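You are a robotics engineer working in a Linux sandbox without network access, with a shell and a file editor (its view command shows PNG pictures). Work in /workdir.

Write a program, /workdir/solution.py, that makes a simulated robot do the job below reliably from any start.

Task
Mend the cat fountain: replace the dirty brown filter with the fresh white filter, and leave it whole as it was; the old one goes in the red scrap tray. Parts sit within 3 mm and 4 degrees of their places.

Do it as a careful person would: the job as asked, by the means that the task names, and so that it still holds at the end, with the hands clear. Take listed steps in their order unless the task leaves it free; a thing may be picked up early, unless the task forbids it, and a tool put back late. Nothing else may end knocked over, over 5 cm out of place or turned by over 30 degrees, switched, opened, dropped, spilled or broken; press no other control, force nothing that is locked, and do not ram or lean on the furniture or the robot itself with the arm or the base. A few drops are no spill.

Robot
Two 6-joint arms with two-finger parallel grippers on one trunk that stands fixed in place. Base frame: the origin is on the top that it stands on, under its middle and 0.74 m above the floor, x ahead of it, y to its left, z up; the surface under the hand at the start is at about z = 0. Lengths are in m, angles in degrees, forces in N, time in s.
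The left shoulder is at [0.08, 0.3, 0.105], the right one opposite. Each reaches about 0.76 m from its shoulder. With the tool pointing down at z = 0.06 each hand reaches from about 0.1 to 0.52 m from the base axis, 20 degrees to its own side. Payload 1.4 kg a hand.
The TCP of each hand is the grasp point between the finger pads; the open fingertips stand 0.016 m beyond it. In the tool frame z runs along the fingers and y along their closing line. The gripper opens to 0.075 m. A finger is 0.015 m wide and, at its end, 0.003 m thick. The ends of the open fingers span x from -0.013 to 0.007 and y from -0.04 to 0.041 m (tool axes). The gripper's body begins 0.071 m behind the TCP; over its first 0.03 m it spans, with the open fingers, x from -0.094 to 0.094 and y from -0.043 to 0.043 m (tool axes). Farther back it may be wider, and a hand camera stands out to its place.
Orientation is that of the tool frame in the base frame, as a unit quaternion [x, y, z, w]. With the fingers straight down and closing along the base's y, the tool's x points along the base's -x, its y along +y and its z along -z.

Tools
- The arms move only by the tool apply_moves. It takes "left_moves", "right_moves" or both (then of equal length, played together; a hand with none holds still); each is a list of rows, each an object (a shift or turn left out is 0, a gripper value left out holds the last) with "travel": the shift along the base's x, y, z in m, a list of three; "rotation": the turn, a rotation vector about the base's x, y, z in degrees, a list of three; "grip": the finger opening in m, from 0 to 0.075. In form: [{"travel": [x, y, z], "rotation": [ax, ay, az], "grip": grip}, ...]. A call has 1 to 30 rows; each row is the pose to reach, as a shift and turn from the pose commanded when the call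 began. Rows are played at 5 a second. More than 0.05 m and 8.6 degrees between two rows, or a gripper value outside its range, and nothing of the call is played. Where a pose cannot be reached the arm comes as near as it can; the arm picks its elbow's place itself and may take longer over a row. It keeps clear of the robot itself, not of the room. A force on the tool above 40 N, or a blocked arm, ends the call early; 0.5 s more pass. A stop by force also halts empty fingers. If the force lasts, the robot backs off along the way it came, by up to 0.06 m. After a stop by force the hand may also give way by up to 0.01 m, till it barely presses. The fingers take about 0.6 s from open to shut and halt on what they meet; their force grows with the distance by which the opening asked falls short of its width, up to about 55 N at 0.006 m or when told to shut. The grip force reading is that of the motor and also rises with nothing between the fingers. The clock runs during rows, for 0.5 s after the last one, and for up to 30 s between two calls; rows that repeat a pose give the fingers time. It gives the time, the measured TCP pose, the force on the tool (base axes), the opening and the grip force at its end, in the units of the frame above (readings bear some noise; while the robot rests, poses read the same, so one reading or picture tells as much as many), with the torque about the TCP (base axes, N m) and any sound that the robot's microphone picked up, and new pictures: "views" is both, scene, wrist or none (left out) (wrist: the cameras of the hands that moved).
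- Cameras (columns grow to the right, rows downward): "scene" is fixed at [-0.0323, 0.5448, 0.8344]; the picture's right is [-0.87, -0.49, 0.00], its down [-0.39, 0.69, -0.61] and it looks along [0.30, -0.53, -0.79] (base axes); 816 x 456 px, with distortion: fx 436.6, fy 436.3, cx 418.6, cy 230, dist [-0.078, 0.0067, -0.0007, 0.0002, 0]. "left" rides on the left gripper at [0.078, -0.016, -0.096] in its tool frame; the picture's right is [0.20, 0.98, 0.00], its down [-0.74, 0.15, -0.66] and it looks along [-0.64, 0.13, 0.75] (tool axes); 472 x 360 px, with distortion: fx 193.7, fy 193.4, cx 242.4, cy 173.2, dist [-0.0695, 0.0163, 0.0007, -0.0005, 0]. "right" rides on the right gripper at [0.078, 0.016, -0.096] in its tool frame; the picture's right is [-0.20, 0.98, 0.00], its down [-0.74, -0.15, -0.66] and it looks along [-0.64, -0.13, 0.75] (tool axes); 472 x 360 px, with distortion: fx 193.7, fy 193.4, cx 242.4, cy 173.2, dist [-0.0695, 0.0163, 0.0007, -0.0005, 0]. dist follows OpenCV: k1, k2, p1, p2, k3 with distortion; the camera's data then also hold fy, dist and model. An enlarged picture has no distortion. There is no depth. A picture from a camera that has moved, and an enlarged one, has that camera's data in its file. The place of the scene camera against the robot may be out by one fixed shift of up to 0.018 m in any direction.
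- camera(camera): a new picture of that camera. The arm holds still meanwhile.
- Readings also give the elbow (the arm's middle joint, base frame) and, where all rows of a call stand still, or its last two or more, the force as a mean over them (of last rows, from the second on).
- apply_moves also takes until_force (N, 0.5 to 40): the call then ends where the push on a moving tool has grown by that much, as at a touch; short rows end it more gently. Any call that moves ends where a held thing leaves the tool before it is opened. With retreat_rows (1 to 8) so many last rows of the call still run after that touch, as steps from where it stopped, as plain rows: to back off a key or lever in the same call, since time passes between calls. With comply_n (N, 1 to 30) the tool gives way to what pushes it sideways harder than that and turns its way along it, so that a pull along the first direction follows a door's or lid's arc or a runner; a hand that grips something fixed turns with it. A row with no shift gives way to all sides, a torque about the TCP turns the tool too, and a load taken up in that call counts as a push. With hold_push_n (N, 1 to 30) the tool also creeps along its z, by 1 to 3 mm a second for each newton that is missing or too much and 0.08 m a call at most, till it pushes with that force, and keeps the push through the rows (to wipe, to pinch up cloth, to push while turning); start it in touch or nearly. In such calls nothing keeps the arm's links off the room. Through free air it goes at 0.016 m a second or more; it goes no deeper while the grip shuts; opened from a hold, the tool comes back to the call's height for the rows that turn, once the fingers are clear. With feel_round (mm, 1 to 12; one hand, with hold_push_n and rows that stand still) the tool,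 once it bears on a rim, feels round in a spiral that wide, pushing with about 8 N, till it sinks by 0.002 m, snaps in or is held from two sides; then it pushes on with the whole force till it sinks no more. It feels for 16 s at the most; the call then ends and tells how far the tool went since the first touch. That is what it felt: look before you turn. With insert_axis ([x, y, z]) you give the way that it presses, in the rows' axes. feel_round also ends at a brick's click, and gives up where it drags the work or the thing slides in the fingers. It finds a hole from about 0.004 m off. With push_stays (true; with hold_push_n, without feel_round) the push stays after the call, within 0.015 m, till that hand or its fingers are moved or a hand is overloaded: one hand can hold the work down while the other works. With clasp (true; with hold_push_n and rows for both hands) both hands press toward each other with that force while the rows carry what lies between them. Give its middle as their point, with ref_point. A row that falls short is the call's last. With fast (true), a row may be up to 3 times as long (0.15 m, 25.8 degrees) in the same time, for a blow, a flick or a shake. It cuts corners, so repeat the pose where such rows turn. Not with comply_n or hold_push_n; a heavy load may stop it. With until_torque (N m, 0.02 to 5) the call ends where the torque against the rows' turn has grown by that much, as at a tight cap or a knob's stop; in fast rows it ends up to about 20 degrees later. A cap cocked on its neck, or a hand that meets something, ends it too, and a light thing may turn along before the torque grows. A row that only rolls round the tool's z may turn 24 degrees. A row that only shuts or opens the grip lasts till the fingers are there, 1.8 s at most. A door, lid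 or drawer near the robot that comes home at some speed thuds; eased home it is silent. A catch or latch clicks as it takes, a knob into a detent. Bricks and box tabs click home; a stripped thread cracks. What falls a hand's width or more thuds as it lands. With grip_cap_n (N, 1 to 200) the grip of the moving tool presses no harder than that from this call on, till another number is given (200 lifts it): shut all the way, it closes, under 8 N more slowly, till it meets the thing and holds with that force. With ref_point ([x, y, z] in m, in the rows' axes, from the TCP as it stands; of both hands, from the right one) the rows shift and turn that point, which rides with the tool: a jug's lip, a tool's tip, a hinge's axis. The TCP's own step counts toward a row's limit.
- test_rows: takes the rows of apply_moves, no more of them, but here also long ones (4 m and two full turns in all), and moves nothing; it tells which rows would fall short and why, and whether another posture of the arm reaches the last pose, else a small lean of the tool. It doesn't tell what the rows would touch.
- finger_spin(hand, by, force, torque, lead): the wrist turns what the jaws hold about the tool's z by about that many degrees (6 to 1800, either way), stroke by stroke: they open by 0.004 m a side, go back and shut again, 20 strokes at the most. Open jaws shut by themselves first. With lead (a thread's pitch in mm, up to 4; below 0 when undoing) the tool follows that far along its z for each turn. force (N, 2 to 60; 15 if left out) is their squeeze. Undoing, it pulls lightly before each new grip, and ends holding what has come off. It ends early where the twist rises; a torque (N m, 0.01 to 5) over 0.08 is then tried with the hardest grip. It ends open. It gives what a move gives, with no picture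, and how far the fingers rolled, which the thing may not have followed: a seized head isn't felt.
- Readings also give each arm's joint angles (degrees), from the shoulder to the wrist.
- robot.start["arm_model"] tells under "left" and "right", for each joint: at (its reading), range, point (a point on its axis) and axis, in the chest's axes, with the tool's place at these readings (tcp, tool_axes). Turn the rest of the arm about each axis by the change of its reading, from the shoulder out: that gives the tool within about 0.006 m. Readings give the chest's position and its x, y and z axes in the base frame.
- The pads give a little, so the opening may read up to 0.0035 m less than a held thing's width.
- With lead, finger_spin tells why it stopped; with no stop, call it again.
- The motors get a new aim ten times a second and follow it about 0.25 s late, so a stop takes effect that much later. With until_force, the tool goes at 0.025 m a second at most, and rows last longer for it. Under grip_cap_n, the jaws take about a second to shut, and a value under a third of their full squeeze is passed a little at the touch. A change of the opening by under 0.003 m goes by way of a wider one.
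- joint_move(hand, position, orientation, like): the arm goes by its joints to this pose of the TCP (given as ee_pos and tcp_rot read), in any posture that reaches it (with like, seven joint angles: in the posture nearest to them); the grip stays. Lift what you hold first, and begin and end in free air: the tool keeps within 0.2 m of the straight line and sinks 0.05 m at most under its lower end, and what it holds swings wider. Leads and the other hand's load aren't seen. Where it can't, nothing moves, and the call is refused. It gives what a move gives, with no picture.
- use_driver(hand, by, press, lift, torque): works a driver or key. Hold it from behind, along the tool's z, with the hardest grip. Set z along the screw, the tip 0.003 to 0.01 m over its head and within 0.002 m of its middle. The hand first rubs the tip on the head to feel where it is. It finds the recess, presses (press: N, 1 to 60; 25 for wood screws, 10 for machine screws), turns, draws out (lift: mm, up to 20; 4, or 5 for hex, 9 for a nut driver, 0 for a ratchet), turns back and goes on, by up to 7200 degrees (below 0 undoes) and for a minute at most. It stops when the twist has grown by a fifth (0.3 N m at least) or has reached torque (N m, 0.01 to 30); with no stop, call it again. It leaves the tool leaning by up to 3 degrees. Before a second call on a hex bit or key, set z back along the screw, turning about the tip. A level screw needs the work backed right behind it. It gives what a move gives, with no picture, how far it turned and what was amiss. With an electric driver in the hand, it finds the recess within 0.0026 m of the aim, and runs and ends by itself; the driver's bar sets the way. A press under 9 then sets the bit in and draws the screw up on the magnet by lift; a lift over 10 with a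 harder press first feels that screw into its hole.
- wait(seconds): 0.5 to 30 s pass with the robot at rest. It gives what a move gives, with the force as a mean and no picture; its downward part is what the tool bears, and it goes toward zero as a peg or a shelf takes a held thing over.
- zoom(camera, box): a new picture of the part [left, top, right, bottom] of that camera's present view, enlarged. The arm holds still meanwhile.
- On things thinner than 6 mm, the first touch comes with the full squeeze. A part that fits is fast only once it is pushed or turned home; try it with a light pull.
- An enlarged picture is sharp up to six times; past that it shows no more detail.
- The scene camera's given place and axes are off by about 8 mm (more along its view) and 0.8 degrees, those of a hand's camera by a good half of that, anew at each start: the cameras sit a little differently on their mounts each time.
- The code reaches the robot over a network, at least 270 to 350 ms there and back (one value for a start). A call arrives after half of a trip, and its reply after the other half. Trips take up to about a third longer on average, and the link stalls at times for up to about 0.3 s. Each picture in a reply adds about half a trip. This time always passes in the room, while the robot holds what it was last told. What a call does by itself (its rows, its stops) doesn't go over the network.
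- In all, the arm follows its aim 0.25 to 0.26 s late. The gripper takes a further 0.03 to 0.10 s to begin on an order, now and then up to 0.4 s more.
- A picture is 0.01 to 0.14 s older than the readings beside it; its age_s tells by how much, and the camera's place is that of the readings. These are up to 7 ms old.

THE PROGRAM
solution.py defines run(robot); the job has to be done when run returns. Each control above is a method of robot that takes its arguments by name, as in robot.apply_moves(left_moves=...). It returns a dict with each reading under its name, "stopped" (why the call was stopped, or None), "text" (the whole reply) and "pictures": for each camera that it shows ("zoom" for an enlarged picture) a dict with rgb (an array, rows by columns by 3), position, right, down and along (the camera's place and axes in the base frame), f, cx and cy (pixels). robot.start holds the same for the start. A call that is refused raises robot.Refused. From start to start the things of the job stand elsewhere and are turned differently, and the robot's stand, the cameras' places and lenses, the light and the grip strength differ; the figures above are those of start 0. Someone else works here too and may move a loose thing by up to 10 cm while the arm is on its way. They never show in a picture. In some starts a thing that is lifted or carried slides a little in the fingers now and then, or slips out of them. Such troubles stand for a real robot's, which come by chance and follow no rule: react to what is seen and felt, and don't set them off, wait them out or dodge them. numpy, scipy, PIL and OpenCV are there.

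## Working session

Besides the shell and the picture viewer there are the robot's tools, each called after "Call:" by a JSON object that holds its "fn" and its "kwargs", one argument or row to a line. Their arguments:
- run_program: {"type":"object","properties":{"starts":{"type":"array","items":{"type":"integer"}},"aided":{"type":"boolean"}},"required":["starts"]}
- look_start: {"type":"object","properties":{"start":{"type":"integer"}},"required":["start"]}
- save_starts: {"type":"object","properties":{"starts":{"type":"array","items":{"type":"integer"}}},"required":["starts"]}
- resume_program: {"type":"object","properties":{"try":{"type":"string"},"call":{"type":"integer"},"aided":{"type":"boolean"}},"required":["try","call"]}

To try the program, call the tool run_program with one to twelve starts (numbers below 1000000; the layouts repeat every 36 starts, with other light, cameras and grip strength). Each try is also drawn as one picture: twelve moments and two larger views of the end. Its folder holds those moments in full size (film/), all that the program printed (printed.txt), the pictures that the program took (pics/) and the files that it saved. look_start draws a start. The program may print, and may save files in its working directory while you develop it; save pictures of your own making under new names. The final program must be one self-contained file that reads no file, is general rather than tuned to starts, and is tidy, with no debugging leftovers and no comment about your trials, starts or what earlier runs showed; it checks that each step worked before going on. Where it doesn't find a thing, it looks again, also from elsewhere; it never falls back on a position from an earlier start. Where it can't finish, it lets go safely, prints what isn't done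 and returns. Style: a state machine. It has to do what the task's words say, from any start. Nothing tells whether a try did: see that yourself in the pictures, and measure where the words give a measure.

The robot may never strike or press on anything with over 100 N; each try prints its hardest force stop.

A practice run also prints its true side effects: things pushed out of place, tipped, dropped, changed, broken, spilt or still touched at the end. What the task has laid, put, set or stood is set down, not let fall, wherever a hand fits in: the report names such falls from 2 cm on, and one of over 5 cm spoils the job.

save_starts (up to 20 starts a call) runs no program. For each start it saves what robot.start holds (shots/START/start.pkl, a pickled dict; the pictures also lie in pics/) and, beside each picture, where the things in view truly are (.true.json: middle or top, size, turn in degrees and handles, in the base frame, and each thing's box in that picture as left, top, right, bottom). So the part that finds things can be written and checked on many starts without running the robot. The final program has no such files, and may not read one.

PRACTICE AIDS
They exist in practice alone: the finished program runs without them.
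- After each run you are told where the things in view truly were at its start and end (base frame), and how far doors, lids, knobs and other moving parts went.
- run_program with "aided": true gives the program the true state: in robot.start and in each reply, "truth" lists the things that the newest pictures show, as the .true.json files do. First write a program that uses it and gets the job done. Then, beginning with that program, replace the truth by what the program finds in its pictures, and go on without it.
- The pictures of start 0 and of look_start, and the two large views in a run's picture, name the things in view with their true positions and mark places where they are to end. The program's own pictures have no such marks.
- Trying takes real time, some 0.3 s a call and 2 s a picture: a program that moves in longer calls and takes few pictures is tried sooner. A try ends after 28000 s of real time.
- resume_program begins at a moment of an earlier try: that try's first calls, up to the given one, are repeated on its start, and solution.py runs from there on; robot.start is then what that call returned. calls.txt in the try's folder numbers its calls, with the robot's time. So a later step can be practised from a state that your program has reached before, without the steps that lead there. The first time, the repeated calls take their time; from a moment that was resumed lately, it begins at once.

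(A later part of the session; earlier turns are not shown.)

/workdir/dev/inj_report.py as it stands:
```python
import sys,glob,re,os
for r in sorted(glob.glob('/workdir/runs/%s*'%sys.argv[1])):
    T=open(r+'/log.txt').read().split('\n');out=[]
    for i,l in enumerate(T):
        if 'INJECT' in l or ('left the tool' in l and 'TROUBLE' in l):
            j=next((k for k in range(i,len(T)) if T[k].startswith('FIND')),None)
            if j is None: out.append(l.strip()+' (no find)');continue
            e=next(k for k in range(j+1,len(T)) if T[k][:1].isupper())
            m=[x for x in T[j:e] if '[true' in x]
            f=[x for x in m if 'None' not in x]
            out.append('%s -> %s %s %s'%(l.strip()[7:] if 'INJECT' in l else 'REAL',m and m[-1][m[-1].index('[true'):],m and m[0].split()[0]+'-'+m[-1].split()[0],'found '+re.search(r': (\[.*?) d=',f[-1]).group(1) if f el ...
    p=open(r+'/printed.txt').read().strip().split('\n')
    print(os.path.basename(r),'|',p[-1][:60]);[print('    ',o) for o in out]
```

Call:
{"fn": "run_program", "kwargs": {
  "starts": [7,0,1,2,3,4,5,6,8,9,10,11],
  "aided": true
}}

```text
start 7: the program ran to its end; ended at 330 s after 197 calls; force stops 0; side effects: none; picture: runs/042_start7/film.png
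truly, at the start (base frame, m): fountain basin middle [0.231, -0.033, 0.063], turned -84.0 degrees; fresh white filter middle [0.304, -0.261, 0.013], turned 76.0 degrees; blue fountain dish middle [0.231, -0.033, 0.095], turned -84.0 degrees; daisy spout middle [0.231, -0.033, 0.13], turned -84.0 degrees; scrap tray top [0.294, 0.297, 0.004], turned -120.0 degrees; red scrap tray middle [0.294, 0.297, 0.013], turned -120.0 degrees; leaflet middle [0.598, -0.006, 0.133], turned -83.0 degrees; can of pet food middle [0.65, 0.58, 0.055], turned -82.0 degrees
truly, at the end (base frame, m): fountain basin middle [0.231, -0.033, 0.063], turned -84.0 degrees; fresh white filter middle [0.317, -0.282, 0.013], turned 80.0 degrees; blue fountain dish middle [0.239, -0.54, 0.015], turned -169.0 degrees; daisy spout middle [0.042, -0.589, 0.018], turned 129.0 degrees; dirty brown filter middle [0.231, -0.033, 0.069], turned -84.0 degrees; scrap tray top [0.294, 0.297, 0.004], turned -120.0 degrees; red scrap tray middle [0.294, 0.297, 0.013], turned -120.0 degrees
CARRY: the dish slipped out of the fingers

start 0: the program ran to its end; ended at 275 s after 165 calls; force stops 0; side effects: none; picture: runs/042_start0/film.png
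truly, at the start (base frame, m): fountain basin middle [0.285, -0.052, 0.063], turned -140.0 degrees; fresh white filter middle [0.374, -0.279, 0.013], turned -178.0 degrees; blue fountain dish middle [0.285, -0.052, 0.095], turned -140.0 degrees; daisy spout middle [0.285, -0.052, 0.13], turned -140.0 degrees; scrap tray top [0.267, 0.284, 0.004], turned -68.0 degrees; red scrap tray middle [0.267, 0.284, 0.013], turned -68.0 degrees; leaflet middle [0.622, 0.014, 0.133], turned -88.0 degrees; can of pet food middle [0.65, 0.58, 0.055], turned -82.0 degrees
truly, at the end (base frame, m): fountain basin middle [0.285, -0.052, 0.063], turned -140.0 degrees; fresh white filter middle [0.375, -0.282, 0.013], turned -176.0 degrees; blue fountain dish middle [0.308, -0.499, 0.015], turned 146.0 degrees; daisy spout middle [0.111, -0.584, 0.018], turned 95.0 degrees; dirty brown filter middle [0.285, -0.052, 0.069], turned -140.0 degrees; scrap tray top [0.267, 0.284, 0.004], turned -68.0 degrees; red scrap tray middle [0.267, 0.284, 0.013], turned -68.0 degrees
CARRY: the dish slipped out of the fingers
SET_DOWN: the right arm was stopped (stopped in row 1 (right hand): the held thing left the tool; the commanded pose is now the measured one)

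start 1: the program ran to its end; ended at 333 s after 195 calls; force stops 0; side effects: none; picture: runs/042_start1/film.png
truly, at the start (base frame, m): fountain basin middle [0.306, -0.006, 0.063], turned -64.0 degrees; fresh white filter middle [0.26, -0.307, 0.013], turned 177.0 degrees; blue fountain dish middle [0.306, -0.006, 0.095], turned -64.0 degrees; daisy spout middle [0.306, -0.006, 0.13], turned -64.0 degrees; scrap tray top [0.326, 0.287, 0.004], turned -93.0 degrees; red scrap tray middle [0.326, 0.287, 0.013], turned -93.0 degrees; leaflet middle [0.634, 0.024, 0.133], turned -90.0 degrees; can of pet food middle [0.65, 0.58, 0.055], turned -82.0 degrees
truly, at the end (base frame, m): fountain basin middle [0.306, -0.006, 0.063], turned -64.0 degrees; fresh white filter middle [0.26, -0.307, 0.013], turned 177.0 degrees; blue fountain dish middle [0.258, 0.549, 0.015], turned 46.0 degrees; daisy spout middle [0.089, 0.64, 0.018], turned 75.0 degrees; dirty brown filter middle [0.306, -0.006, 0.069], turned -64.0 degrees; scrap tray top [0.326, 0.287, 0.004], turned -93.0 degrees; red scrap tray middle [0.326, 0.287, 0.013], turned -93.0 degrees; can of pet food middle [0.65, 0.58, 0.055], turned -82.0 degrees
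CARRY: the dish slipped out of the fingers

start 2: the program ran to its end; ended at 320 s after 187 calls; force stops 0; side effects: none; picture: runs/042_start2/film.png
truly, at the start (base frame, m): fountain basin middle [0.235, 0.0, 0.063], turned -84.0 degrees; fresh white filter middle [0.397, -0.202, 0.013], turned -127.0 degrees; blue fountain dish middle [0.235, 0.0, 0.095], turned -84.0 degrees; daisy spout middle [0.235, 0.0, 0.13], turned -84.0 degrees; scrap tray top [0.262, 0.26, 0.004], turned -56.0 degrees; red scrap tray middle [0.262, 0.26, 0.013], turned -56.0 degrees; leaflet middle [0.609, 0.079, 0.133], turned -90.0 degrees; can of pet food middle [0.65, 0.58, 0.055], turned -82.0 degrees
truly, at the end (base frame, m): fountain basin middle [0.235, 0.0, 0.063], turned -84.0 degrees; fresh white filter middle [0.397, -0.202, 0.013], turned -127.0 degrees; blue fountain dish middle [0.207, 0.54, 0.015], turned 17.0 degrees; daisy spout middle [0.075, 0.637, 0.018], turned 65.0 degrees; dirty brown filter middle [0.235, 0.0, 0.069], turned -84.0 degrees; scrap tray top [0.262, 0.26, 0.004], turned -56.0 degrees; red scrap tray middle [0.262, 0.26, 0.013], turned -56.0 degrees; can of pet food middle [0.65, 0.58, 0.055], turned -82.0 degrees
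CARRY: the dish slipped out of the fingers

start 3: the program ran to its end; ended at 335 s after 202 calls; force stops 0; side effects: none; picture: runs/042_start3/film.png
truly, at the start (base frame, m): fountain basin middle [0.298, 0.027, 0.063], turned -97.0 degrees; fresh white filter middle [0.294, -0.253, 0.013], turned -120.0 degrees; blue fountain dish middle [0.298, 0.027, 0.095], turned -97.0 degrees; daisy spout middle [0.298, 0.027, 0.13], turned -97.0 degrees; scrap tray top [0.365, 0.263, 0.004], turned -95.0 degrees; red scrap tray middle [0.365, 0.263, 0.013], turned -95.0 degrees; leaflet middle [0.604, -0.009, 0.133], turned -95.0 degrees; can of pet food middle [0.65, 0.58, 0.055], turned -82.0 degrees
truly, at the end (base frame, m): fountain basin middle [0.298, 0.027, 0.063], turned -97.0 degrees; fresh white filter middle [0.294, -0.253, 0.013], turned -120.0 degrees; blue fountain dish middle [0.254, 0.517, 0.015], turned -7.0 degrees; daisy spout middle [0.07, 0.62, 0.018], turned 40.0 degrees; dirty brown filter middle [0.298, 0.027, 0.069], turned -97.0 degrees; scrap tray top [0.365, 0.263, 0.004], turned -95.0 degrees; red scrap tray middle [0.365, 0.263, 0.013], turned -95.0 degrees; can of pet food middle [0.65, 0.58, 0.055], turned -82.0 degrees
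CARRY: the dish slipped out of the fingers

start 4: the program ran to its end; ended at 329 s after 201 calls; force stops 0; side effects: none; picture: runs/042_start4/film.png
truly, at the start (base frame, m): fountain basin middle [0.229, -0.016, 0.063], turned -136.0 degrees; fresh white filter middle [0.261, -0.299, 0.013], turned 50.0 degrees; blue fountain dish middle [0.229, -0.016, 0.095], turned -136.0 degrees; daisy spout middle [0.229, -0.016, 0.13], turned -136.0 degrees; scrap tray top [0.261, 0.296, 0.004], turned -115.0 degrees; red scrap tray middle [0.261, 0.296, 0.013], turned -115.0 degrees; leaflet middle [0.523, -0.132, 0.133], turned -86.0 degrees; can of pet food middle [0.65, 0.58, 0.055], turned -82.0 degrees
truly, at the end (base frame, m): fountain basin middle [0.229, -0.016, 0.063], turned -136.0 degrees; fresh white filter middle [0.261, -0.299, 0.013], turned 50.0 degrees; blue fountain dish middle [0.268, -0.531, 0.015], turned 111.0 degrees; daisy spout middle [0.081, -0.621, 0.018], turned 75.0 degrees; dirty brown filter middle [0.229, -0.016, 0.069], turned -136.0 degrees; scrap tray top [0.261, 0.296, 0.004], turned -115.0 degrees; red scrap tray middle [0.261, 0.296, 0.013], turned -115.0 degrees
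CARRY: the dish slipped out of the fingers

start 5: the program ran to its end; ended at 323 s after 217 calls; force stops 0; side effects: none; picture: runs/042_start5/film.png
truly, at the start (base frame, m): fountain basin middle [0.255, -0.065, 0.063], turned -85.0 degrees; fresh white filter middle [0.285, -0.424, 0.013], turned 66.0 degrees; blue fountain dish middle [0.255, -0.065, 0.095], turned -85.0 degrees; daisy spout middle [0.255, -0.065, 0.13], turned -85.0 degrees; scrap tray top [0.296, 0.152, 0.004], turned -95.0 degrees; leaflet middle [0.526, -0.139, 0.133], turned -88.0 degrees; red scrap tray middle [0.296, 0.152, 0.013], turned -95.0 degrees
truly, at the end (base frame, m): fountain basin middle [0.255, -0.065, 0.063], turned -85.0 degrees; fresh white filter middle [0.285, -0.424, 0.013], turned 66.0 degrees; blue fountain dish middle [0.12, -0.583, 0.015], turned -161.0 degrees; daisy spout middle [0.338, -0.292, 0.018], turned -135.0 degrees; dirty brown filter middle [0.255, -0.065, 0.069], turned -85.0 degrees; scrap tray top [0.296, 0.152, 0.004], turned -95.0 degrees; red scrap tray middle [0.296, 0.152, 0.013], turned -95.0 degrees
CARRY: the dish slipped out of the fingers

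start 6: the program ran to its end; ended at 335 s after 205 calls; force stops 0; side effects: none; picture: runs/042_start6/film.png
truly, at the start (base frame, m): fountain basin middle [0.238, -0.059, 0.063], turned -70.0 degrees; fresh white filter middle [0.28, -0.316, 0.013], turned 145.0 degrees; blue fountain dish middle [0.238, -0.059, 0.095], turned -70.0 degrees; daisy spout middle [0.238, -0.059, 0.13], turned -70.0 degrees; scrap tray top [0.272, 0.274, 0.004], turned -115.0 degrees; red scrap tray middle [0.272, 0.274, 0.013], turned -115.0 degrees; leaflet middle [0.552, 0.117, 0.133], turned -80.0 degrees; can of pet food middle [0.65, 0.58, 0.055], turned -82.0 degrees
truly, at the end (base frame, m): fountain basin middle [0.238, -0.059, 0.063], turned -70.0 degrees; fresh white filter middle [0.28, -0.316, 0.013], turned 145.0 degrees; blue fountain dish middle [0.258, -0.545, 0.015], turned -178.0 degrees; daisy spout middle [0.063, -0.594, 0.018], turned 146.0 degrees; dirty brown filter middle [0.238, -0.059, 0.069], turned -70.0 degrees; scrap tray top [0.272, 0.274, 0.004], turned -115.0 degrees; red scrap tray middle [0.272, 0.274, 0.013], turned -115.0 degrees; leaflet middle [0.552, 0.117, 0.133], turned -80.0 degrees
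CARRY: the dish slipped out of the fingers

start 8: the program ran to its end; ended at 643 s after 315 calls; force stops 0; side effects: none; picture: runs/042_start8/film.png
truly, at the start (base frame, m): fountain basin middle [0.219, -0.166, 0.063], turned -100.0 degrees; fresh white filter middle [0.245, -0.423, 0.013], turned 38.0 degrees; blue fountain dish middle [0.219, -0.166, 0.095], turned -100.0 degrees; daisy spout middle [0.219, -0.166, 0.13], turned -100.0 degrees; scrap tray top [0.18, 0.071, 0.004], turned -105.0 degrees; leaflet middle [0.582, -0.255, 0.133], turned -96.0 degrees; can of pet food middle [0.65, 0.38, 0.055], turned -82.0 degrees; red scrap tray middle [0.18, 0.071, 0.013], turned -105.0 degrees
truly, at the end (base frame, m): fountain basin middle [0.219, -0.166, 0.063], turned -100.0 degrees; fresh white filter middle [0.245, -0.428, 0.013], turned 38.0 degrees; blue fountain dish middle [0.279, -0.294, 0.059], turned -129.0 degrees; daisy spout middle [0.373, -0.55, 0.018], turned -176.0 degrees; dirty brown filter middle [0.219, -0.166, 0.069], turned -100.0 degrees; scrap tray top [0.18, 0.071, 0.004], turned -105.0 degrees; red scrap tray middle [0.18, 0.071, 0.013], turned -105.0 degrees; leaflet middle [0.582, -0.255, 0.133], turned -96.0 degrees
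CARRY: the dish slipped out of the fingers
FIND: the dish is nowhere to be seen
FIND: the dish is nowhere to be seen
FIND: the dish is nowhere to be seen
FIND: the dish is nowhere to be seen
Not done: dish aside; dirty filter into the tray; fresh filter onto the pipe; dish onto the pipe; daisy onto the pipe

start 9: the program ran to its end; ended at 421 s after 250 calls; force stops 0; side effects: none; picture: runs/042_start9/film.png
truly, at the start (base frame, m): fountain basin middle [0.28, -0.06, 0.063], turned -46.0 degrees; fresh white filter middle [0.264, -0.339, 0.013], turned 99.0 degrees; blue fountain dish middle [0.28, -0.06, 0.095], turned -46.0 degrees; daisy spout middle [0.28, -0.06, 0.13], turned -46.0 degrees; scrap tray top [0.265, 0.231, 0.004], turned -86.0 degrees; red scrap tray middle [0.265, 0.231, 0.013], turned -86.0 degrees; leaflet middle [0.587, -0.052, 0.133], turned -92.0 degrees; can of pet food middle [0.65, 0.53, 0.055], turned -82.0 degrees
truly, at the end (base frame, m): fountain basin middle [0.28, -0.06, 0.063], turned -46.0 degrees; fresh white filter middle [0.264, -0.345, 0.013], turned 101.0 degrees; blue fountain dish middle [0.149, -0.584, 0.015], turned -127.0 degrees; daisy spout middle [0.326, -0.47, 0.018], turned -127.0 degrees; dirty brown filter middle [0.28, -0.06, 0.069], turned -46.0 degrees; scrap tray top [0.265, 0.231, 0.004], turned -86.0 degrees; red scrap tray middle [0.265, 0.231, 0.013], turned -86.0 degrees
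CARRY: the dish slipped out of the fingers
FIND: the dish is nowhere to be seen

start 10: the program ran to its end; ended at 330 s after 203 calls; force stops 0; side effects: none; picture: runs/042_start10/film.png
truly, at the start (base frame, m): fountain basin middle [0.296, 0.016, 0.063], turned -64.0 degrees; fresh white filter middle [0.27, -0.285, 0.013], turned -35.0 degrees; blue fountain dish middle [0.296, 0.016, 0.095], turned -64.0 degrees; daisy spout middle [0.296, 0.016, 0.13], turned -64.0 degrees; scrap tray top [0.257, 0.345, 0.004], turned -103.0 degrees; red scrap tray middle [0.257, 0.345, 0.013], turned -103.0 degrees; leaflet middle [0.579, -0.059, 0.133], turned -88.0 degrees; can of pet food middle [0.65, 0.63, 0.055], turned -82.0 degrees
truly, at the end (base frame, m): fountain basin middle [0.296, 0.016, 0.063], turned -64.0 degrees; fresh white filter middle [0.27, -0.285, 0.013], turned -35.0 degrees; blue fountain dish middle [0.113, 0.595, 0.015], turned 64.0 degrees; daisy spout middle [0.315, 0.54, 0.018], turned 27.0 degrees; dirty brown filter middle [0.296, 0.016, 0.069], turned -64.0 degrees; red scrap tray middle [0.257, 0.345, 0.013], turned -103.0 degrees; leaflet middle [0.579, -0.059, 0.133], turned -88.0 degrees
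CARRY: the dish slipped out of the fingers

start 11: the program ran to its end; ended at 304 s after 172 calls; force stops 0; side effects: none; picture: runs/042_start11/film.png
truly, at the start (base frame, m): fountain basin middle [0.267, -0.004, 0.063], turned -71.0 degrees; fresh white filter middle [0.37, -0.262, 0.013], turned 113.0 degrees; blue fountain dish middle [0.267, -0.004, 0.095], turned -71.0 degrees; daisy spout middle [0.267, -0.004, 0.13], turned -71.0 degrees; scrap tray top [0.34, 0.283, 0.004], turned -90.0 degrees; red scrap tray middle [0.34, 0.283, 0.013], turned -90.0 degrees; leaflet middle [0.607, -0.102, 0.133], turned -84.0 degrees; can of pet food middle [0.65, 0.58, 0.055], turned -82.0 degrees
truly, at the end (base frame, m): fountain basin middle [0.267, -0.004, 0.063], turned -71.0 degrees; fresh white filter middle [0.37, -0.262, 0.013], turned 113.0 degrees; blue fountain dish middle [0.299, -0.489, 0.015], turned -163.0 degrees; daisy spout middle [0.112, -0.584, 0.018], turned 155.0 degrees; dirty brown filter middle [0.267, -0.004, 0.069], turned -71.0 degrees; scrap tray top [0.34, 0.283, 0.004], turned -90.0 degrees; red scrap tray middle [0.34, 0.283, 0.013], turned -90.0 degrees
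CARRY: the dish slipped out of the fingers
```

```bash
cd /workdir/dev; python3 inj_report.py 042; grep -n -A60 'INJECT' ../runs/042_start8/log.txt | cut -c1-200 | head -90
```

```text
042_start0 | SET_DOWN: the right arm was stopped (stopped in row 1 (right
     dish d=0.111 -> [true [279, -231] z -4 tilt 5 yaw -161.0] #42-#46 found [ 289.4 -233.7    9.8] tilt 4.9 yaw -81.8
     REAL -> [true [308, -499] z 0 tilt 0 yaw 146.0] #57-#57 found [ 315.4 -498.7    1.2] tilt 0.7 yaw -134.2
042_start1 | CARRY: the dish slipped out of the fingers
     dish d=0.112 -> [true [293, 62] z 41 tilt 26 yaw -53.0] #43-#54 found [290.1  64.8  88.1] tilt 25.2 yaw 106.6
042_start10 | CARRY: the dish slipped out of the fingers
     dish d=0.103 -> [true [277, 82] z 42 tilt 26 yaw -54.0] #47-#52 found [282.2  72.5  94.8] tilt 24.9 yaw 121.9
042_start11 | CARRY: the dish slipped out of the fingers
     dish d=0.100 -> [true [271, -73] z 50 tilt 26 yaw -77.0] #44-#48 found [274.7 -71.1  93.9] tilt 25.3 yaw -78.3
042_start2 | CARRY: the dish slipped out of the fingers
     dish d=0.108 -> [true [264, 199] z 16 tilt 4 yaw -68.0] #46-#50 found [260.3 204.5  28.9] tilt 4.3 yaw 112.2
042_start3 | CARRY: the dish slipped out of the fingers
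     dish d=0.118 -> [true [275, 188] z 18 tilt 23 yaw -84.0] #44-#53 found [280.1 189.7  52.2] tilt 22.3 yaw 97.0
042_start4 | CARRY: the dish slipped out of the fingers
     dish d=0.088 -> [true [233, -85] z 40 tilt 26 yaw -148.0] #48-#63 found [228.  -89.7  85.7] tilt 24.6 yaw -107.0
042_start5 | CARRY: the dish slipped out of the fingers
     dish d=0.107 -> [true [214, -231] z -13 tilt 29 yaw -95.0] #43-#52 found [ 212.8 -233.4   36.3] tilt 27.5 yaw -137.6
042_start6 | CARRY: the dish slipped out of the fingers
     dish d=0.119 -> [true [242, -128] z 52 tilt 26 yaw -83.0] #48-#61 found [ 244.  -123.5   86.4] tilt 24.4 yaw -122.7
042_start7 | CARRY: the dish slipped out of the fingers
     dish d=0.146 -> [true [224, -176] z -12 tilt 35 yaw -103.0] #48-#57 found [ 229.8 -167.5   43.5] tilt 33.7 yaw -119.1
042_start8 | Not done: dish aside; dirty filter into the tray; fresh filt
     dish d=0.117 -> [true [279, -294] z -24 tilt 35 yaw -129.0] #52-#77 NOT FOUND
042_start9 | FIND: the dish is nowhere to be seen
     dish d=0.128 -> [true [247, -200] z -25 tilt 34 yaw -50.0] #44-#70 NOT FOUND
75:  INJECT dish d=0.117
76-   #51 r dish: None guess [ 194.3 -648.   142. ]  [true [279, -294] z -24 tilt 35 yaw -129.0]
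77-   #51 r dish~: None guess [ 194.3 -648.   142. ]  [true [279, -294] z -24 tilt 35 yaw -129.0]
78-   grip 0.0000 -> 0.0002
79-  TROUBLE Trouble('the dish slipped out of the fingers')
80-FIND ('dish', 'aside')  call 142 t=242
81-   grip 0.0586 -> 0.0587
82-   #52 r dish: None guess [ 194.3 -648.3    0. ]  [true [279, -294] z -24 tilt 35 yaw -129.0]
83-   #52 r dish~: None guess [ 194.3 -648.3    0. ]  [true [279, -294] z -24 tilt 35 yaw -129.0]
84-   #54 l dish: None guess [ 194.3 -648.3    0. ]  [true [279, -294] z -24 tilt 35 yaw -129.0]
85-   #54 l dish~: None guess [ 194.3 -648.3    0. ]  [true [279, -294] z -24 tilt 35 yaw -129.0]
86-   #56 l dish: None guess [ 194.3 -648.3    0. ]  [true [279, -294] z -24 tilt 35 yaw -129.0]
87-   #56 l dish~: None guess [ 194.3 -648.3    0. ]  [true [279, -294] z -24 tilt 35 yaw -129.0]
88-   #58 r dish: None guess [ 194.3 -648.3    0. ]  [true [279, -294] z -24 tilt 35 yaw -129.0]
89-   #58 r dish~: None guess [ 194.3 -648.3    0. ]  [true [279, -294] z -24 tilt 35 yaw -129.0]
90-   #60 r dish~: None guess [ 332. -256.    0.]  [true [279, -294] z -24 tilt 35 yaw -129.0]
91-   #61 r dish~: None guess [ 240. -252.   80.]  [true [279, -294] z -24 tilt 35 yaw -129.0]
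92-   #62 r dish~: None guess [ 232. -252.   90.]  [true [279, -294] z -24 tilt 35 yaw -129.0]
93-   #63 l dish: None guess [ 194.3 -648.3    0. ]  [true [279, -294] z -24 tilt 35 yaw -129.0]
94-   #63 l dish~: None guess [ 194.3 -648.3    0. ]  [true [279, -294] z -24 tilt 35 yaw -129.0]
95-   #65 r dish: None guess [ 194.3 -648.3    0. ]  [true [279, -294] z -24 tilt 35 yaw -129.0]
96-   #65 r dish~: None guess [ 194.3 -648.3    0. ]  [true [279, -294] z -24 tilt 35 yaw -129.0]
97-   #67 r dish~: None guess [ 344. -248.    0.]  [true [279, -294] z -24 tilt 35 yaw -129.0]
98-   #68 r dish~: None guess [ 236. -232.   80.]  [true [279, -294] z -24 tilt 35 yaw -129.0]
99-   #69 r dish~: None guess [ 220. -232.   90.]  [true [279, -294] z -24 tilt 35 yaw -129.0]
100-   #70 l dish: None guess [ 194.3 -648.3    0. ]  [true [279, -294] z -24 tilt 35 yaw -129.0]
101-   #70 l dish~: None guess [ 194.3 -648.3    0. ]  [true [279, -294] z -24 tilt 35 yaw -129.0]
102-   #72 r dish: None guess [ 194.3 -648.3    0. ]  [true [279, -294] z -24 tilt 35 yaw -129.0]
103-   #72 r dish~: None guess [ 194.3 -648.3    0. ]  [true [279, -294] z -24 tilt 35 yaw -129.0]
104-   #74 r dish~: None guess [ 592. -396.    0.]  [true [279, -294] z -24 tilt 35 yaw -129.0]
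105-   #75 l dish: None guess [ 194.3 -648.3    0. ]  [true [279, -294] z -24 tilt 35 yaw -129.0]
106-   #75 l dish~: None guess [ 194.3 -648.3    0. ]  [true [279, -294] z -24 tilt 35 yaw -129.0]
107-   #77 r dish: None guess [ 194.3 -648.3    0. ]  [true [279, -294] z -24 tilt 35 yaw -129.0]
108-   #77 r dish~: None guess [ 194.3 -648.3    0. ]  [true [279, -294] z -24 tilt 35 yaw -129.0]
109-  TROUBLE Trouble('the dish is nowhere to be seen')
110-FIND ('dish', 'aside')  call 185 t=339
111-   grip 0.0586 -> 0.0587
112-   #79 r dish: None guess [ 194.3 -648.3    0. ]  [true [279, -294] z -24 tilt 35 yaw -129.0]
113-   #79 r dish~: None guess [ 194.3 -648.3    0. ]  [true [279, -294] z -24 tilt 35 yaw -129.0]
114-   #81 l dish: None guess [ 194.3 -648.3    0. ]  [true [279, -294] z -24 tilt 35 yaw -129.0]
115-   #81 l dish~: None guess [ 194.3 -648.3    0. ]  [true [279, -294] z -24 tilt 35 yaw -129.0]
116-   #83 l dish: None guess [ 194.3 -648.3    0. ]  [true [279, -294] z -24 tilt 35 yaw -129.0]
117-   #83 l dish~: None guess [ 194.3 -648.3    0. ]  [true [279, -294] z -24 tilt 35 yaw -129.0]
118-   #85 r dish: None guess [ 194.3 -648.3    0. ]  [true [279, -294] z -24 tilt 35 yaw -129.0]
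119-   #85 r dish~: None guess [ 194.3 -648.3    0. ]  [true [279, -294] z -24 tilt 35 yaw -129.0]
120-   #87 r dish~: None guess [ 332. -256.    0.]  [true [279, -294] z -24 tilt 35 yaw -129.0]
121-   #88 r dish~: None guess [ 240. -256.   80.]  [true [279, -294] z -24 tilt 35 yaw -129.0]
122-   #89 r dish~: None guess [ 232. -252.   90.]  [true [279, -294] z -24 tilt 35 yaw -129.0]
123-   #90 l dish: None guess [ 194.3 -648.3    0. ]  [true [279, -294] z -24 tilt 35 yaw -129.0]
124-   #90 l dish~: None guess [ 194.3 -648.3    0. ]  [true [279, -294] z -24 tilt 35 yaw -129.0]
125-   #92 r dish: None guess [ 194.3 -648.3    0. ]  [true [279, -294] z -24 tilt 35 yaw -129.0]
126-   #92 r dish~: None guess [ 194.3 -648.3    0. ]  [true [279, -294] z -24 tilt 35 yaw -129.0]
127-   #94 r dish~: None guess [ 340. -244.    0.]  [true [279, -294] z -24 tilt 35 yaw -129.0]
128-   #95 r dish~: None guess [ 236. -228.   80.]  [true [279, -294] z -24 tilt 35 yaw -129.0]
129-   #96 r dish~: None guess [ 220. -232.   90.]  [true [279, -294] z -24 tilt 35 yaw -129.0]
130-   #97 l dish: None guess [ 194.3 -648.3    0. ]  [true [279, -294] z -24 tilt 35 yaw -129.0]
131-   #97 l dish~: None guess [ 194.3 -648.3    0. ]  [true [279, -294] z -24 tilt 35 yaw -129.0]
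132-   #99 r dish: None guess [ 194.3 -648.3    0. ]  [true [279, -294] z -24 tilt 35 yaw -129.0]
133-   #99 r dish~: None guess [ 194.3 -648.3    0. ]  [true [279, -294] z -24 tilt 35 yaw -129.0]
134-   #101 r dish~: None guess [ 592. -396.    0.]  [true [279, -294] z -24 tilt 35 yaw -129.0]
135-   #102 l dish: None guess [ 194.3 -648.3    0. ]  [true [279, -294] z -24 tilt 35 yaw -129.0]
```

```bash
cd /workdir/dev; cat src/30_fit.py; cat show.py
```

```text
# ---------------------------------------------------------------- measuring a thing in a picture

def match_edges(view, thing, pose, reach, covers):
    """For each visible point of the thing's edges: the point, its normal in the picture, the nearest strong
    edge pixel within reach (m) along that normal, and whether there is one."""
    eye, scale = pose.inverse().apply(view.pose.p), view.scale(pose.p)
    count = int(np.ceil(max(reach * scale, 2.0) * 2))
    steps = np.arange(-count - 4, count + 5) / 2
    edges, hub = thing.edges, Cover(pose, *thing.hub, thing.height)
    if eye[2] < 0:
        edges, hub = thing.edges_below, Cover(pose, thing.hub[0], 0.0, thing.body[0])
    found = [(np.zeros((0, 3)), np.zeros((0, 2)), np.zeros((0, 2)), np.zeros(0, bool))]
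    for edge in edges:
        model, tangents, outward = edge.points(eye)
        if len(model) == 0:
            continue
        pixels = view.project(pose.apply(model))
        along = unit(view.project(pose.apply(model + 1e-4 * tangents)) - pixels + 1e-9)
        normals = along[:, ::-1] * [1, -1]
        out = view.project(pose.apply(model + 1e-4 * outward)) - pixels
        normals *= np.where((normals * out).sum(1) < 0, -1, 1)[:, None]
        on_hub = edge.foot[0] < hub.radius
        if on_hub and edge.sign < 0:
            keep = view.inside(pixels, 4)
        else:
            keep = view.shows(pose.apply(model), covers if on_hub else [hub, *covers], -5 * edge.sign * normals)
        if not keep.any():
            continue
        model, pixels, along, normals = model[keep], pixels[keep], along[keep], normals[keep]
        grid = pixels[:, None] + steps[:, None] * normals[:, None]
        profile = sum(sample(view.channels[edge.colour], grid + k * along[:, None]) for k in (-1, 0, 1)) / 3
        fall = -2 * edge.sign * ndimage.gaussian_filter1d(profile, 1.5, axis=1, order=1)[:, 3:-3]
        summits = (fall[:, 1:-1] >= fall[:, :-2]) & (fall[:, 1:-1] > fall[:, 2:])
        merit = summits * np.sqrt(np.maximum(fall[:, 1:-1], 0)) * np.exp(-(steps[4:-4] / steps[-5]) ** 2 / 2)
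        best, rows = merit.argmax(1), np.arange(len(model))
        left, peak, right = (fall[rows, best + k] for k in range(3))
        offset = steps[4:-4][best] + 0.25 * (left - right) / np.minimum(left - 2 * peak + right, -1e-6)
        good = (merit.max(1) > 0) & (peak > 2.5)
        found.append((model, normals, pixels + np.where(good, offset, 0)[:, None] * normals, good))
    return tuple(np.concatenate(column) for column in zip(*found))


def nudged(pose, x):
    return Pose(pose.p + x[:3], pose.R @ rot(x[3:]))


def adjust(misses, pose, prior, spread, tolerance, noise):
    """A robust Gauss-Newton fit of a pose. misses(pose) are in metres; spread is the prior's, in m and radians."""
    for _ in range(3):
        base = misses(pose)
        J = np.stack([(misses(nudged(pose, 1e-5 * axis)) - base) / 1e-5 for axis in np.eye(6)], 1)
        weights = np.clip(1 - (base / tolerance) ** 2, 0, None) ** 2 / noise ** 2
        drift = np.r_[pose.p - prior.p, rot_vector(prior.R.T @ pose.R)]
        H = J.T @ (J * weights[:, None]) + np.diag(spread ** -2.0)
        pose = nudged(pose, -np.linalg.solve(H, J.T @ (weights * base) + drift / spread ** 2))
    return pose


def fit_outline(view, thing, guess, spread, covers, reach):
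    """The pose whose edges fit the picture best, and the share of its visible edge points that it explains."""
    pose, share = guess, 0.0
    while reach > 0.0009:
        model, normals, pixels, good = match_edges(view, thing, pose, reach, covers)
        if good.sum() < 15:
            return guess, 0.0
        scale = view.scale(pose.p)

        def misses(trial):
            return ((view.project(trial.apply(model[good])) - pixels[good]) * normals[good]).sum(1) / scale

        pose = adjust(misses, pose, guess, spread, max(0.9 * reach, 1.5 / scale), max(0.0008, reach / 2))
        near = 0.0015 if thing is TRAY else 0.0005
        share = (np.abs(misses(pose)) < max(near, 0.8 / scale)).sum() / max(len(good), 40)
        reach *= 0.68
    return pose, share


def dark_dots(view):
    """The middles of the small dark spots that blue surrounds."""
    blue = view.rgb[..., 2]
    around = cv2.morphologyEx(blue, cv2.MORPH_CLOSE, np.ones((33, 33), np.uint8))
    _, labels, boxes, _ = cv2.connectedComponentsWithStats((blue < 0.6 * around).astype(np.uint8))
    dots = []
    for label, (x, y, w, h, _) in enumerate(boxes[1:], 1):
        if max(w, h) > 32 or min(x, y) < 2 or x + w + 2 > view.size[0] or y + h + 2 > view.size[1]:
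            continue
        window = np.s_[y - 2:y + h + 2, x - 2:x + w + 2]
        rest = labels[window] != label
        ground = np.median(blue[window][rest])
        if np.percentile(view.channels["blue"][window][rest], 15) > 18 and blue[window][~rest].min() < 0.6 * ground:
            depth = np.clip(0.9 * ground - blue[window], 1e-6, None)
            dots.append(np.array(ndimage.center_of_mass(depth))[::-1] + [x - 2, y - 2])
    return np.array(dots).reshape(-1, 2)


def likely_rings(view, dots, guess):
    """Poses of the dish to start a fit from: the guess, then those near it whose ring passes by the most dots."""
    yield guess
    radius, z = DISH_HOLES
    middles, rings = np.array(list(product(*[np.arange(-0.09, 0.091, 0.003)] * 2, [0.0]))), []
    for rise in np.arange(-0.06, 0.061, 0.012):
        flat = view.on_plane(dots, guess @ Pose((z + rise) * UP))
        votes = np.exp(-((np.linalg.norm(flat - middles[:, None], axis=-1) - radius) / 0.004) ** 2).sum(1)
        rings.append((votes.max() - 15 * abs(rise), guess @ Pose(middles[votes.argmax()] + rise * UP)))
    yield from (pose for _, pose in sorted(rings, key=lambda each: -each[0])[:5])


def fit_holes(view, dots, guess):
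    """The dish's pose from its ring of holes, or None."""
    radius, z = DISH_HOLES
    pose, spread, step = guess, np.array([0.05, 0.05, 0.05, 0.3, 0.3, 0.5]), np.radians(DISH.period)
    for reach in (0.012, 0.006, 0.003, 0.001):
        flat = view.on_plane(dots, pose @ Pose(z * UP))
        on_ring = np.abs(np.hypot(*flat[:, :2].T) - radius) < reach
        if on_ring.sum() < 6:
            return None
        angles, pixels = np.arctan2(flat[on_ring, 1], flat[on_ring, 0]), dots[on_ring]
        phase = np.angle(np.exp(2j * np.pi * angles / step).sum()) * step / (2 * np.pi)
        model = ring(radius, z, np.round((angles - phase) / step) * step)
        scale = view.scale(pose.p)

        def misses(trial):
            return (view.project(trial.apply(model)) - pixels).ravel() / scale

        pose = adjust(misses, pose.turned(np.degrees(phase)), guess, spread, 2 * reach, 0.0002)
    close = np.linalg.norm(misses(pose).reshape(-1, 2), axis=1) < max(0.0003, 0.5 / scale)
    if close.sum() < max(6, 0.8 * len(close)):
        return None
    return pose.turned(wrap(guess.yaw - pose.yaw) - wrap(guess.yaw - pose.yaw, DISH.period))


def ribs_aligned(view, pose, covers):
    """A filter's pose, turned by the least that lays its x axis along a rib."""
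    angles = np.radians(np.arange(360.0))
    points = pose.apply(np.stack([ring(r, 0.0115, angles) for r in np.linspace(0.032, 0.054, 12)]))
    light = sample(view.channels["light"], view.project(points))
    shown = view.shows(points, [*covers, Cover(pose, 0.019, 0.0, 0.028)])
    change = (ndimage.gaussian_filter1d(light, 0.7, axis=1, order=1, mode="wrap") * shown).sum(0)
    lines = np.sqrt(np.abs(change) / np.maximum(shown.sum(0), 6))
    folded = ndimage.gaussian_filter1d(lines.reshape(6, 60).sum(0), 2.5, mode="wrap")
    return pose.turned(wrap(folded.argmax(), 60))


def measure(view, thing, guess, rough=False, covers=(), turned=True):
    """The thing's pose as the picture shows it, or None. A rough guess may be centimetres off, and turned too."""
    if thing is DISH:
        dots = dark_dots(view)
        starts = likely_rings(view, dots, guess) if len(dots) >= 6 else ()
        return next(filter(None, (fit_holes(view, dots, start) for start in starts)), None)
    reach = min(0.02, thing.radius / 3.5) if rough else 0.007
    shift, rise, lean = {BASIN: (0.03, 0.002, 0.007), TRAY: (0.03, 0.007, 0.025)}.get(
        thing, (0.04, 0.03, 0.2) if rough else (0.01, 0.005, 0.04))
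    spread = np.array([shift, shift, rise, lean, lean, 0.3 if thing in (DAISY, TRAY) else 1e-4])
    turns = {DAISY: (0, 15, -15), TRAY: range(0, 180, 20)}.get(thing, (0,)) if rough and turned else (0,)
    depths = (0.0, -0.007, 0.007) if thing is FRESH_FILTER else (0.0,)
    starts = [guess.turned(turn).shifted(depth * unit(guess.p - view.pose.p)) for turn, depth in product(turns, depths)]
    looks = [thing, thing.in_shade()] if thing in FILTERS else [thing]
    fits = [fit_outline(view, look, start, spread, covers, reach) for look, start in product(looks, starts)]
    # Three sides of the tray also fit a tray that lies crosswise, but at a wrong height.
    pose, share = max(fits, key=lambda fit: fit[1] - 10 * (thing is TRAY) * abs(fit[0].p[2] - guess.p[2]))
    if thing not in FILTERS:
        return pose if share >= 0.6 else None
    # A disc that is tilted the other way about the line of sight has the same outline, but not the same bore.
    twin = Pose(pose.p, rot(np.pi * unit(view.pose.p - pose.p)) @ pose.R)
    twins = [fit_outline(view, look, twin, spread, covers, reach) for look in looks if rough and 0.4 < share < 0.9]
    for fit, share in sorted([(pose, share), *twins], key=lambda fit: -fit[1]):
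        bore = match_edges(view, replace(thing, edges=thing.edges[-1:]), fit, 0.001, ())[3]
        if share >= 0.6 and (bore.sum() >= 10 or fit is pose and fit.tilt < 10):
            return ribs_aligned(view, fit, covers)
    return None


# ---------------------------------------------------------------- searching the table

CELL = 0.004
TABLE = np.moveaxis(np.mgrid[-0.1:0.72:CELL, -0.8:0.8:CELL, 0:1][..., 0], 0, -1)     # a grid of points on the table


def from_above(view, image, z, covers=()):
    """An image of the view laid out on the table's grid at a height; 0 where the view doesn't show it."""
    points = TABLE + z * UP
    return sample(image, view.project(points)) * view.shows(points, covers)


def ring_mean(image, inner, outer):
    steps = np.arange(-np.ceil(outer / CELL), np.ceil(outer / CELL) + 1) * CELL
    distance = np.hypot(*np.meshgrid(steps, steps))
    kernel = ((distance >= inner) & (distance <= outer)).astype(np.float32)
    return cv2.filter2D(image.astype(np.float32), -1, kernel / kernel.sum(), borderType=cv2.BORDER_CONSTANT)


def peaks(score, points, least, apart):
    """The indices of up to three best scores whose points lie apart."""
    found = []
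    while len(found) < 3 and score.max(initial=0.0) > least:
        found.append(np.unravel_index(score.argmax(), score.shape))
        score = score * (np.linalg.norm(points - points[found[-1]], axis=-1) > apart)
    return found


def search(view, thing, z, covers=()):
    """Places where a patch of the thing's colour and size stands at a height, with a score for each."""
    radius, *heights = thing.patch or (thing.radius, *thing.body)
    signs = view.masks[thing.colour] - view.masks["wood"]
    patch = np.minimum(*(from_above(view, signs, z + height, covers) for height in heights))
    score = ring_mean(patch, 0.0, 0.95 * radius) - 1.5 * ring_mean(patch > 0, 1.1 * radius, 1.1 * radius + 0.02)
    return [(float(score[best]), at_height(TABLE[best], z)) for best in peaks(score, TABLE, 0.2, 1.2 * thing.radius)]


def search_on_edge(view, thing, fountain):
    """The likeliest poses of a filter that stands on its edge by the basin or in it, its hub outward."""
    distance, azimuth, twist, tilt = (each.ravel() for each in np.meshgrid(
        np.arange(0.015, 0.17, 0.007), np.arange(0, 360, 3), np.arange(-45, 46, 15), np.arange(45, 91, 15)))
    R = Rotation.from_euler("ZYZ", np.c_[azimuth + twist, tilt, -azimuth - twist], degrees=True).as_matrix()
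    floor = np.where(distance < 0.075, thing.seat, 0.0)
    p = fountain + ring(distance, floor + thing.radius * np.sin(np.radians(tilt)), np.radians(azimuth))
    facing = (unit(view.pose.p - p) * R[:, :, 2]).sum(1) > 0.4
    p, R = p[facing], R[facing]

    def around(image, radius, z):
        points = p[:, None] + ring(radius, z, np.radians(np.arange(0, 360, 15))) @ R.transpose(0, 2, 1)
        return ndimage.map_coordinates(image, view.project(points).transpose(2, 0, 1)[::-1], order=1)

    def strength(step):
        return np.sqrt(np.clip(step / 36, 0, 1)).mean(1)

    light, colour = (cv2.GaussianBlur(view.channels[name], (0, 0), 1.0) for name in ("light", thing.colour))
    score = (around(view.masks["white" if thing is FRESH_FILTER else "warm"], 0.045, 0.012).mean(1)
             + strength(np.abs(around(colour, 0.059, 0.012) - around(colour, 0.068, 0.009)))
             - strength(np.abs(around(colour, 0.05, 0.012) - around(colour, 0.041, 0.012)))
             + 0.7 * strength(around(light, 0.012, 0.026) - around(light, 0.0, 0.026)))
    return [Pose(p[best], R[best]) for best in peaks(score, p, 1.7, 0.015)]


def free_room(views):
    """For each cell of the table's grid, how far bare wood reaches round it. Joints tell the floor from wood."""
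    seen = blocked = np.zeros(TABLE.shape[:2], bool)
    for view in views:
        light = cv2.GaussianBlur(view.channels["light"], (0, 0), 0.7)
        joints = cv2.morphologyEx(light, cv2.MORPH_BLACKHAT, np.ones((7, 7), np.uint8)) > 0.2 * light
        other = cv2.dilate((joints | (view.masks["warm"] == 0)).astype(np.float32), np.ones((2, 2), np.uint8))
        clear = 1 - cv2.dilate(view.masks["gripper"], np.ones((9, 9), np.uint8))
        seen = seen | (from_above(view, clear, 0.0) > 0.5)
        blocked = blocked | (from_above(view, other * clear, 0.0) > 0.3)
    return cv2.distanceTransform(np.pad(seen & ~blocked, 1).astype(np.uint8), cv2.DIST_L2, 5)[1:-1, 1:-1] * CELL
exec(open('/workdir/dev/lib.py').read())
TH={t.name:t for t in (BASIN,DISH,DAISY,FRESH_FILTER,DIRTY_FILTER,TRAY)}
def covs(f): return [Cover(Pose(c[0],c[1]),*c[2:]) for c in f['covers']]
def pic(l):
    v=mkview(l);P=[];G=[]
    for f in l['fits']:
        if f['pose'] is not None:
            p=Pose(*f['pose']);m,n,px,g=match_edges(v,TH[f['name']],p,0.001,covs(f));P+=list(p.apply(m));G+=list(g)
    return draw(v,np.array(P),2,G,l['tag']+' '+l['side'][0]+' '+' '.join(f['name'][:5]+('' if f['pose'] is not None else '-') for f in l['fits']))
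if __name__=='__main__':
    L=load(sys.argv[1]);idx=[]
    for a in sys.argv[2].split(','):
        a=[int(x) for x in a.split('-')];idx+=list(range(a[0],min(a[-1]+1,len(L))))
    n=2 if len(idx)<=4 else 3 if len(idx)<=6 else 4 if len(idx)<=12 else 5
    sheet([pic(L[i]) for i in idx],n,(1600//n,1600//n*360//472))
```

```bash
cd /workdir/dev; cat lib.py | head -60; python3 show.py 042_start8 57,59,60,61,62,64,66,67,68,71,73,76
```

```text
import glob,pickle,os,time,json,sys
for _f in sorted(glob.glob('/workdir/dev/src/*.py')): exec(compile(open(_f).read(),_f,'exec'))
np.set_printoptions(suppress=True,linewidth=170,precision=1)
def mkview(l):
    K=l['K'];R=l['R'];rgb=l['rgb']
    if rgb.ndim==1: rgb=cv2.imdecode(rgb,1)
    v=View(dict(rgb=rgb,position=l['p'],right=R[:,0],down=R[:,1],along=R[:,2],f=K[0,0],fy=K[1,1],cx=K[0,2],cy=K[1,2],dist=l['dist']))
    if l.get('tp') is not None: v.tool=Pose(l['tp'],l['tR']);v.opening=l['w']
    return v
def load(run): return pickle.load(open(f'/workdir/runs/{run}/log.pkl','rb'))
def byTag(L,t): return mkview([l for l in L if l['tag']==t][-1])
def draw(v,pts,k=2,cols=None,text=None):
    im=cv2.resize(v.rgb[:,:,::-1].astype(np.uint8),None,fx=k,fy=k,interpolation=cv2.INTER_CUBIC)
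    for i,u in enumerate(v.project(pts) if len(pts) else []):
        if abs(u).max()<5000: cv2.circle(im,tuple(np.round((u+0.5)*k-0.5).astype(int).tolist()),1,(0,0,255) if cols is None or not cols[i] else (0,255,0),-1)
    if text: cv2.putText(im,text,(4,14*k),0,0.45*k,(255,0,255),k)
    return im
def drawfit(v,thing,pose,covers=(),k=2,text=None):
    if pose is None: return draw(v,[],k,text=(text or '')+' NONE')
    m,n,px,g=match_edges(v,thing,pose,0.001,covers)
    return draw(v,pose.apply(m),k,g,text)
def sheet(ims,n,size=None,name='a.jpg'):
    size=size or ims[0].shape[1::-1]
    ims=[cv2.resize(i,size,interpolation=cv2.INTER_AREA) for i in ims]
    while len(ims)%n: ims.append(0*ims[0])
    cv2.imwrite('/workdir/dev/'+name,np.vstack([np.hstack(ims[i:i+n]) for i in range(0,len(ims),n)]),[1,90])
```

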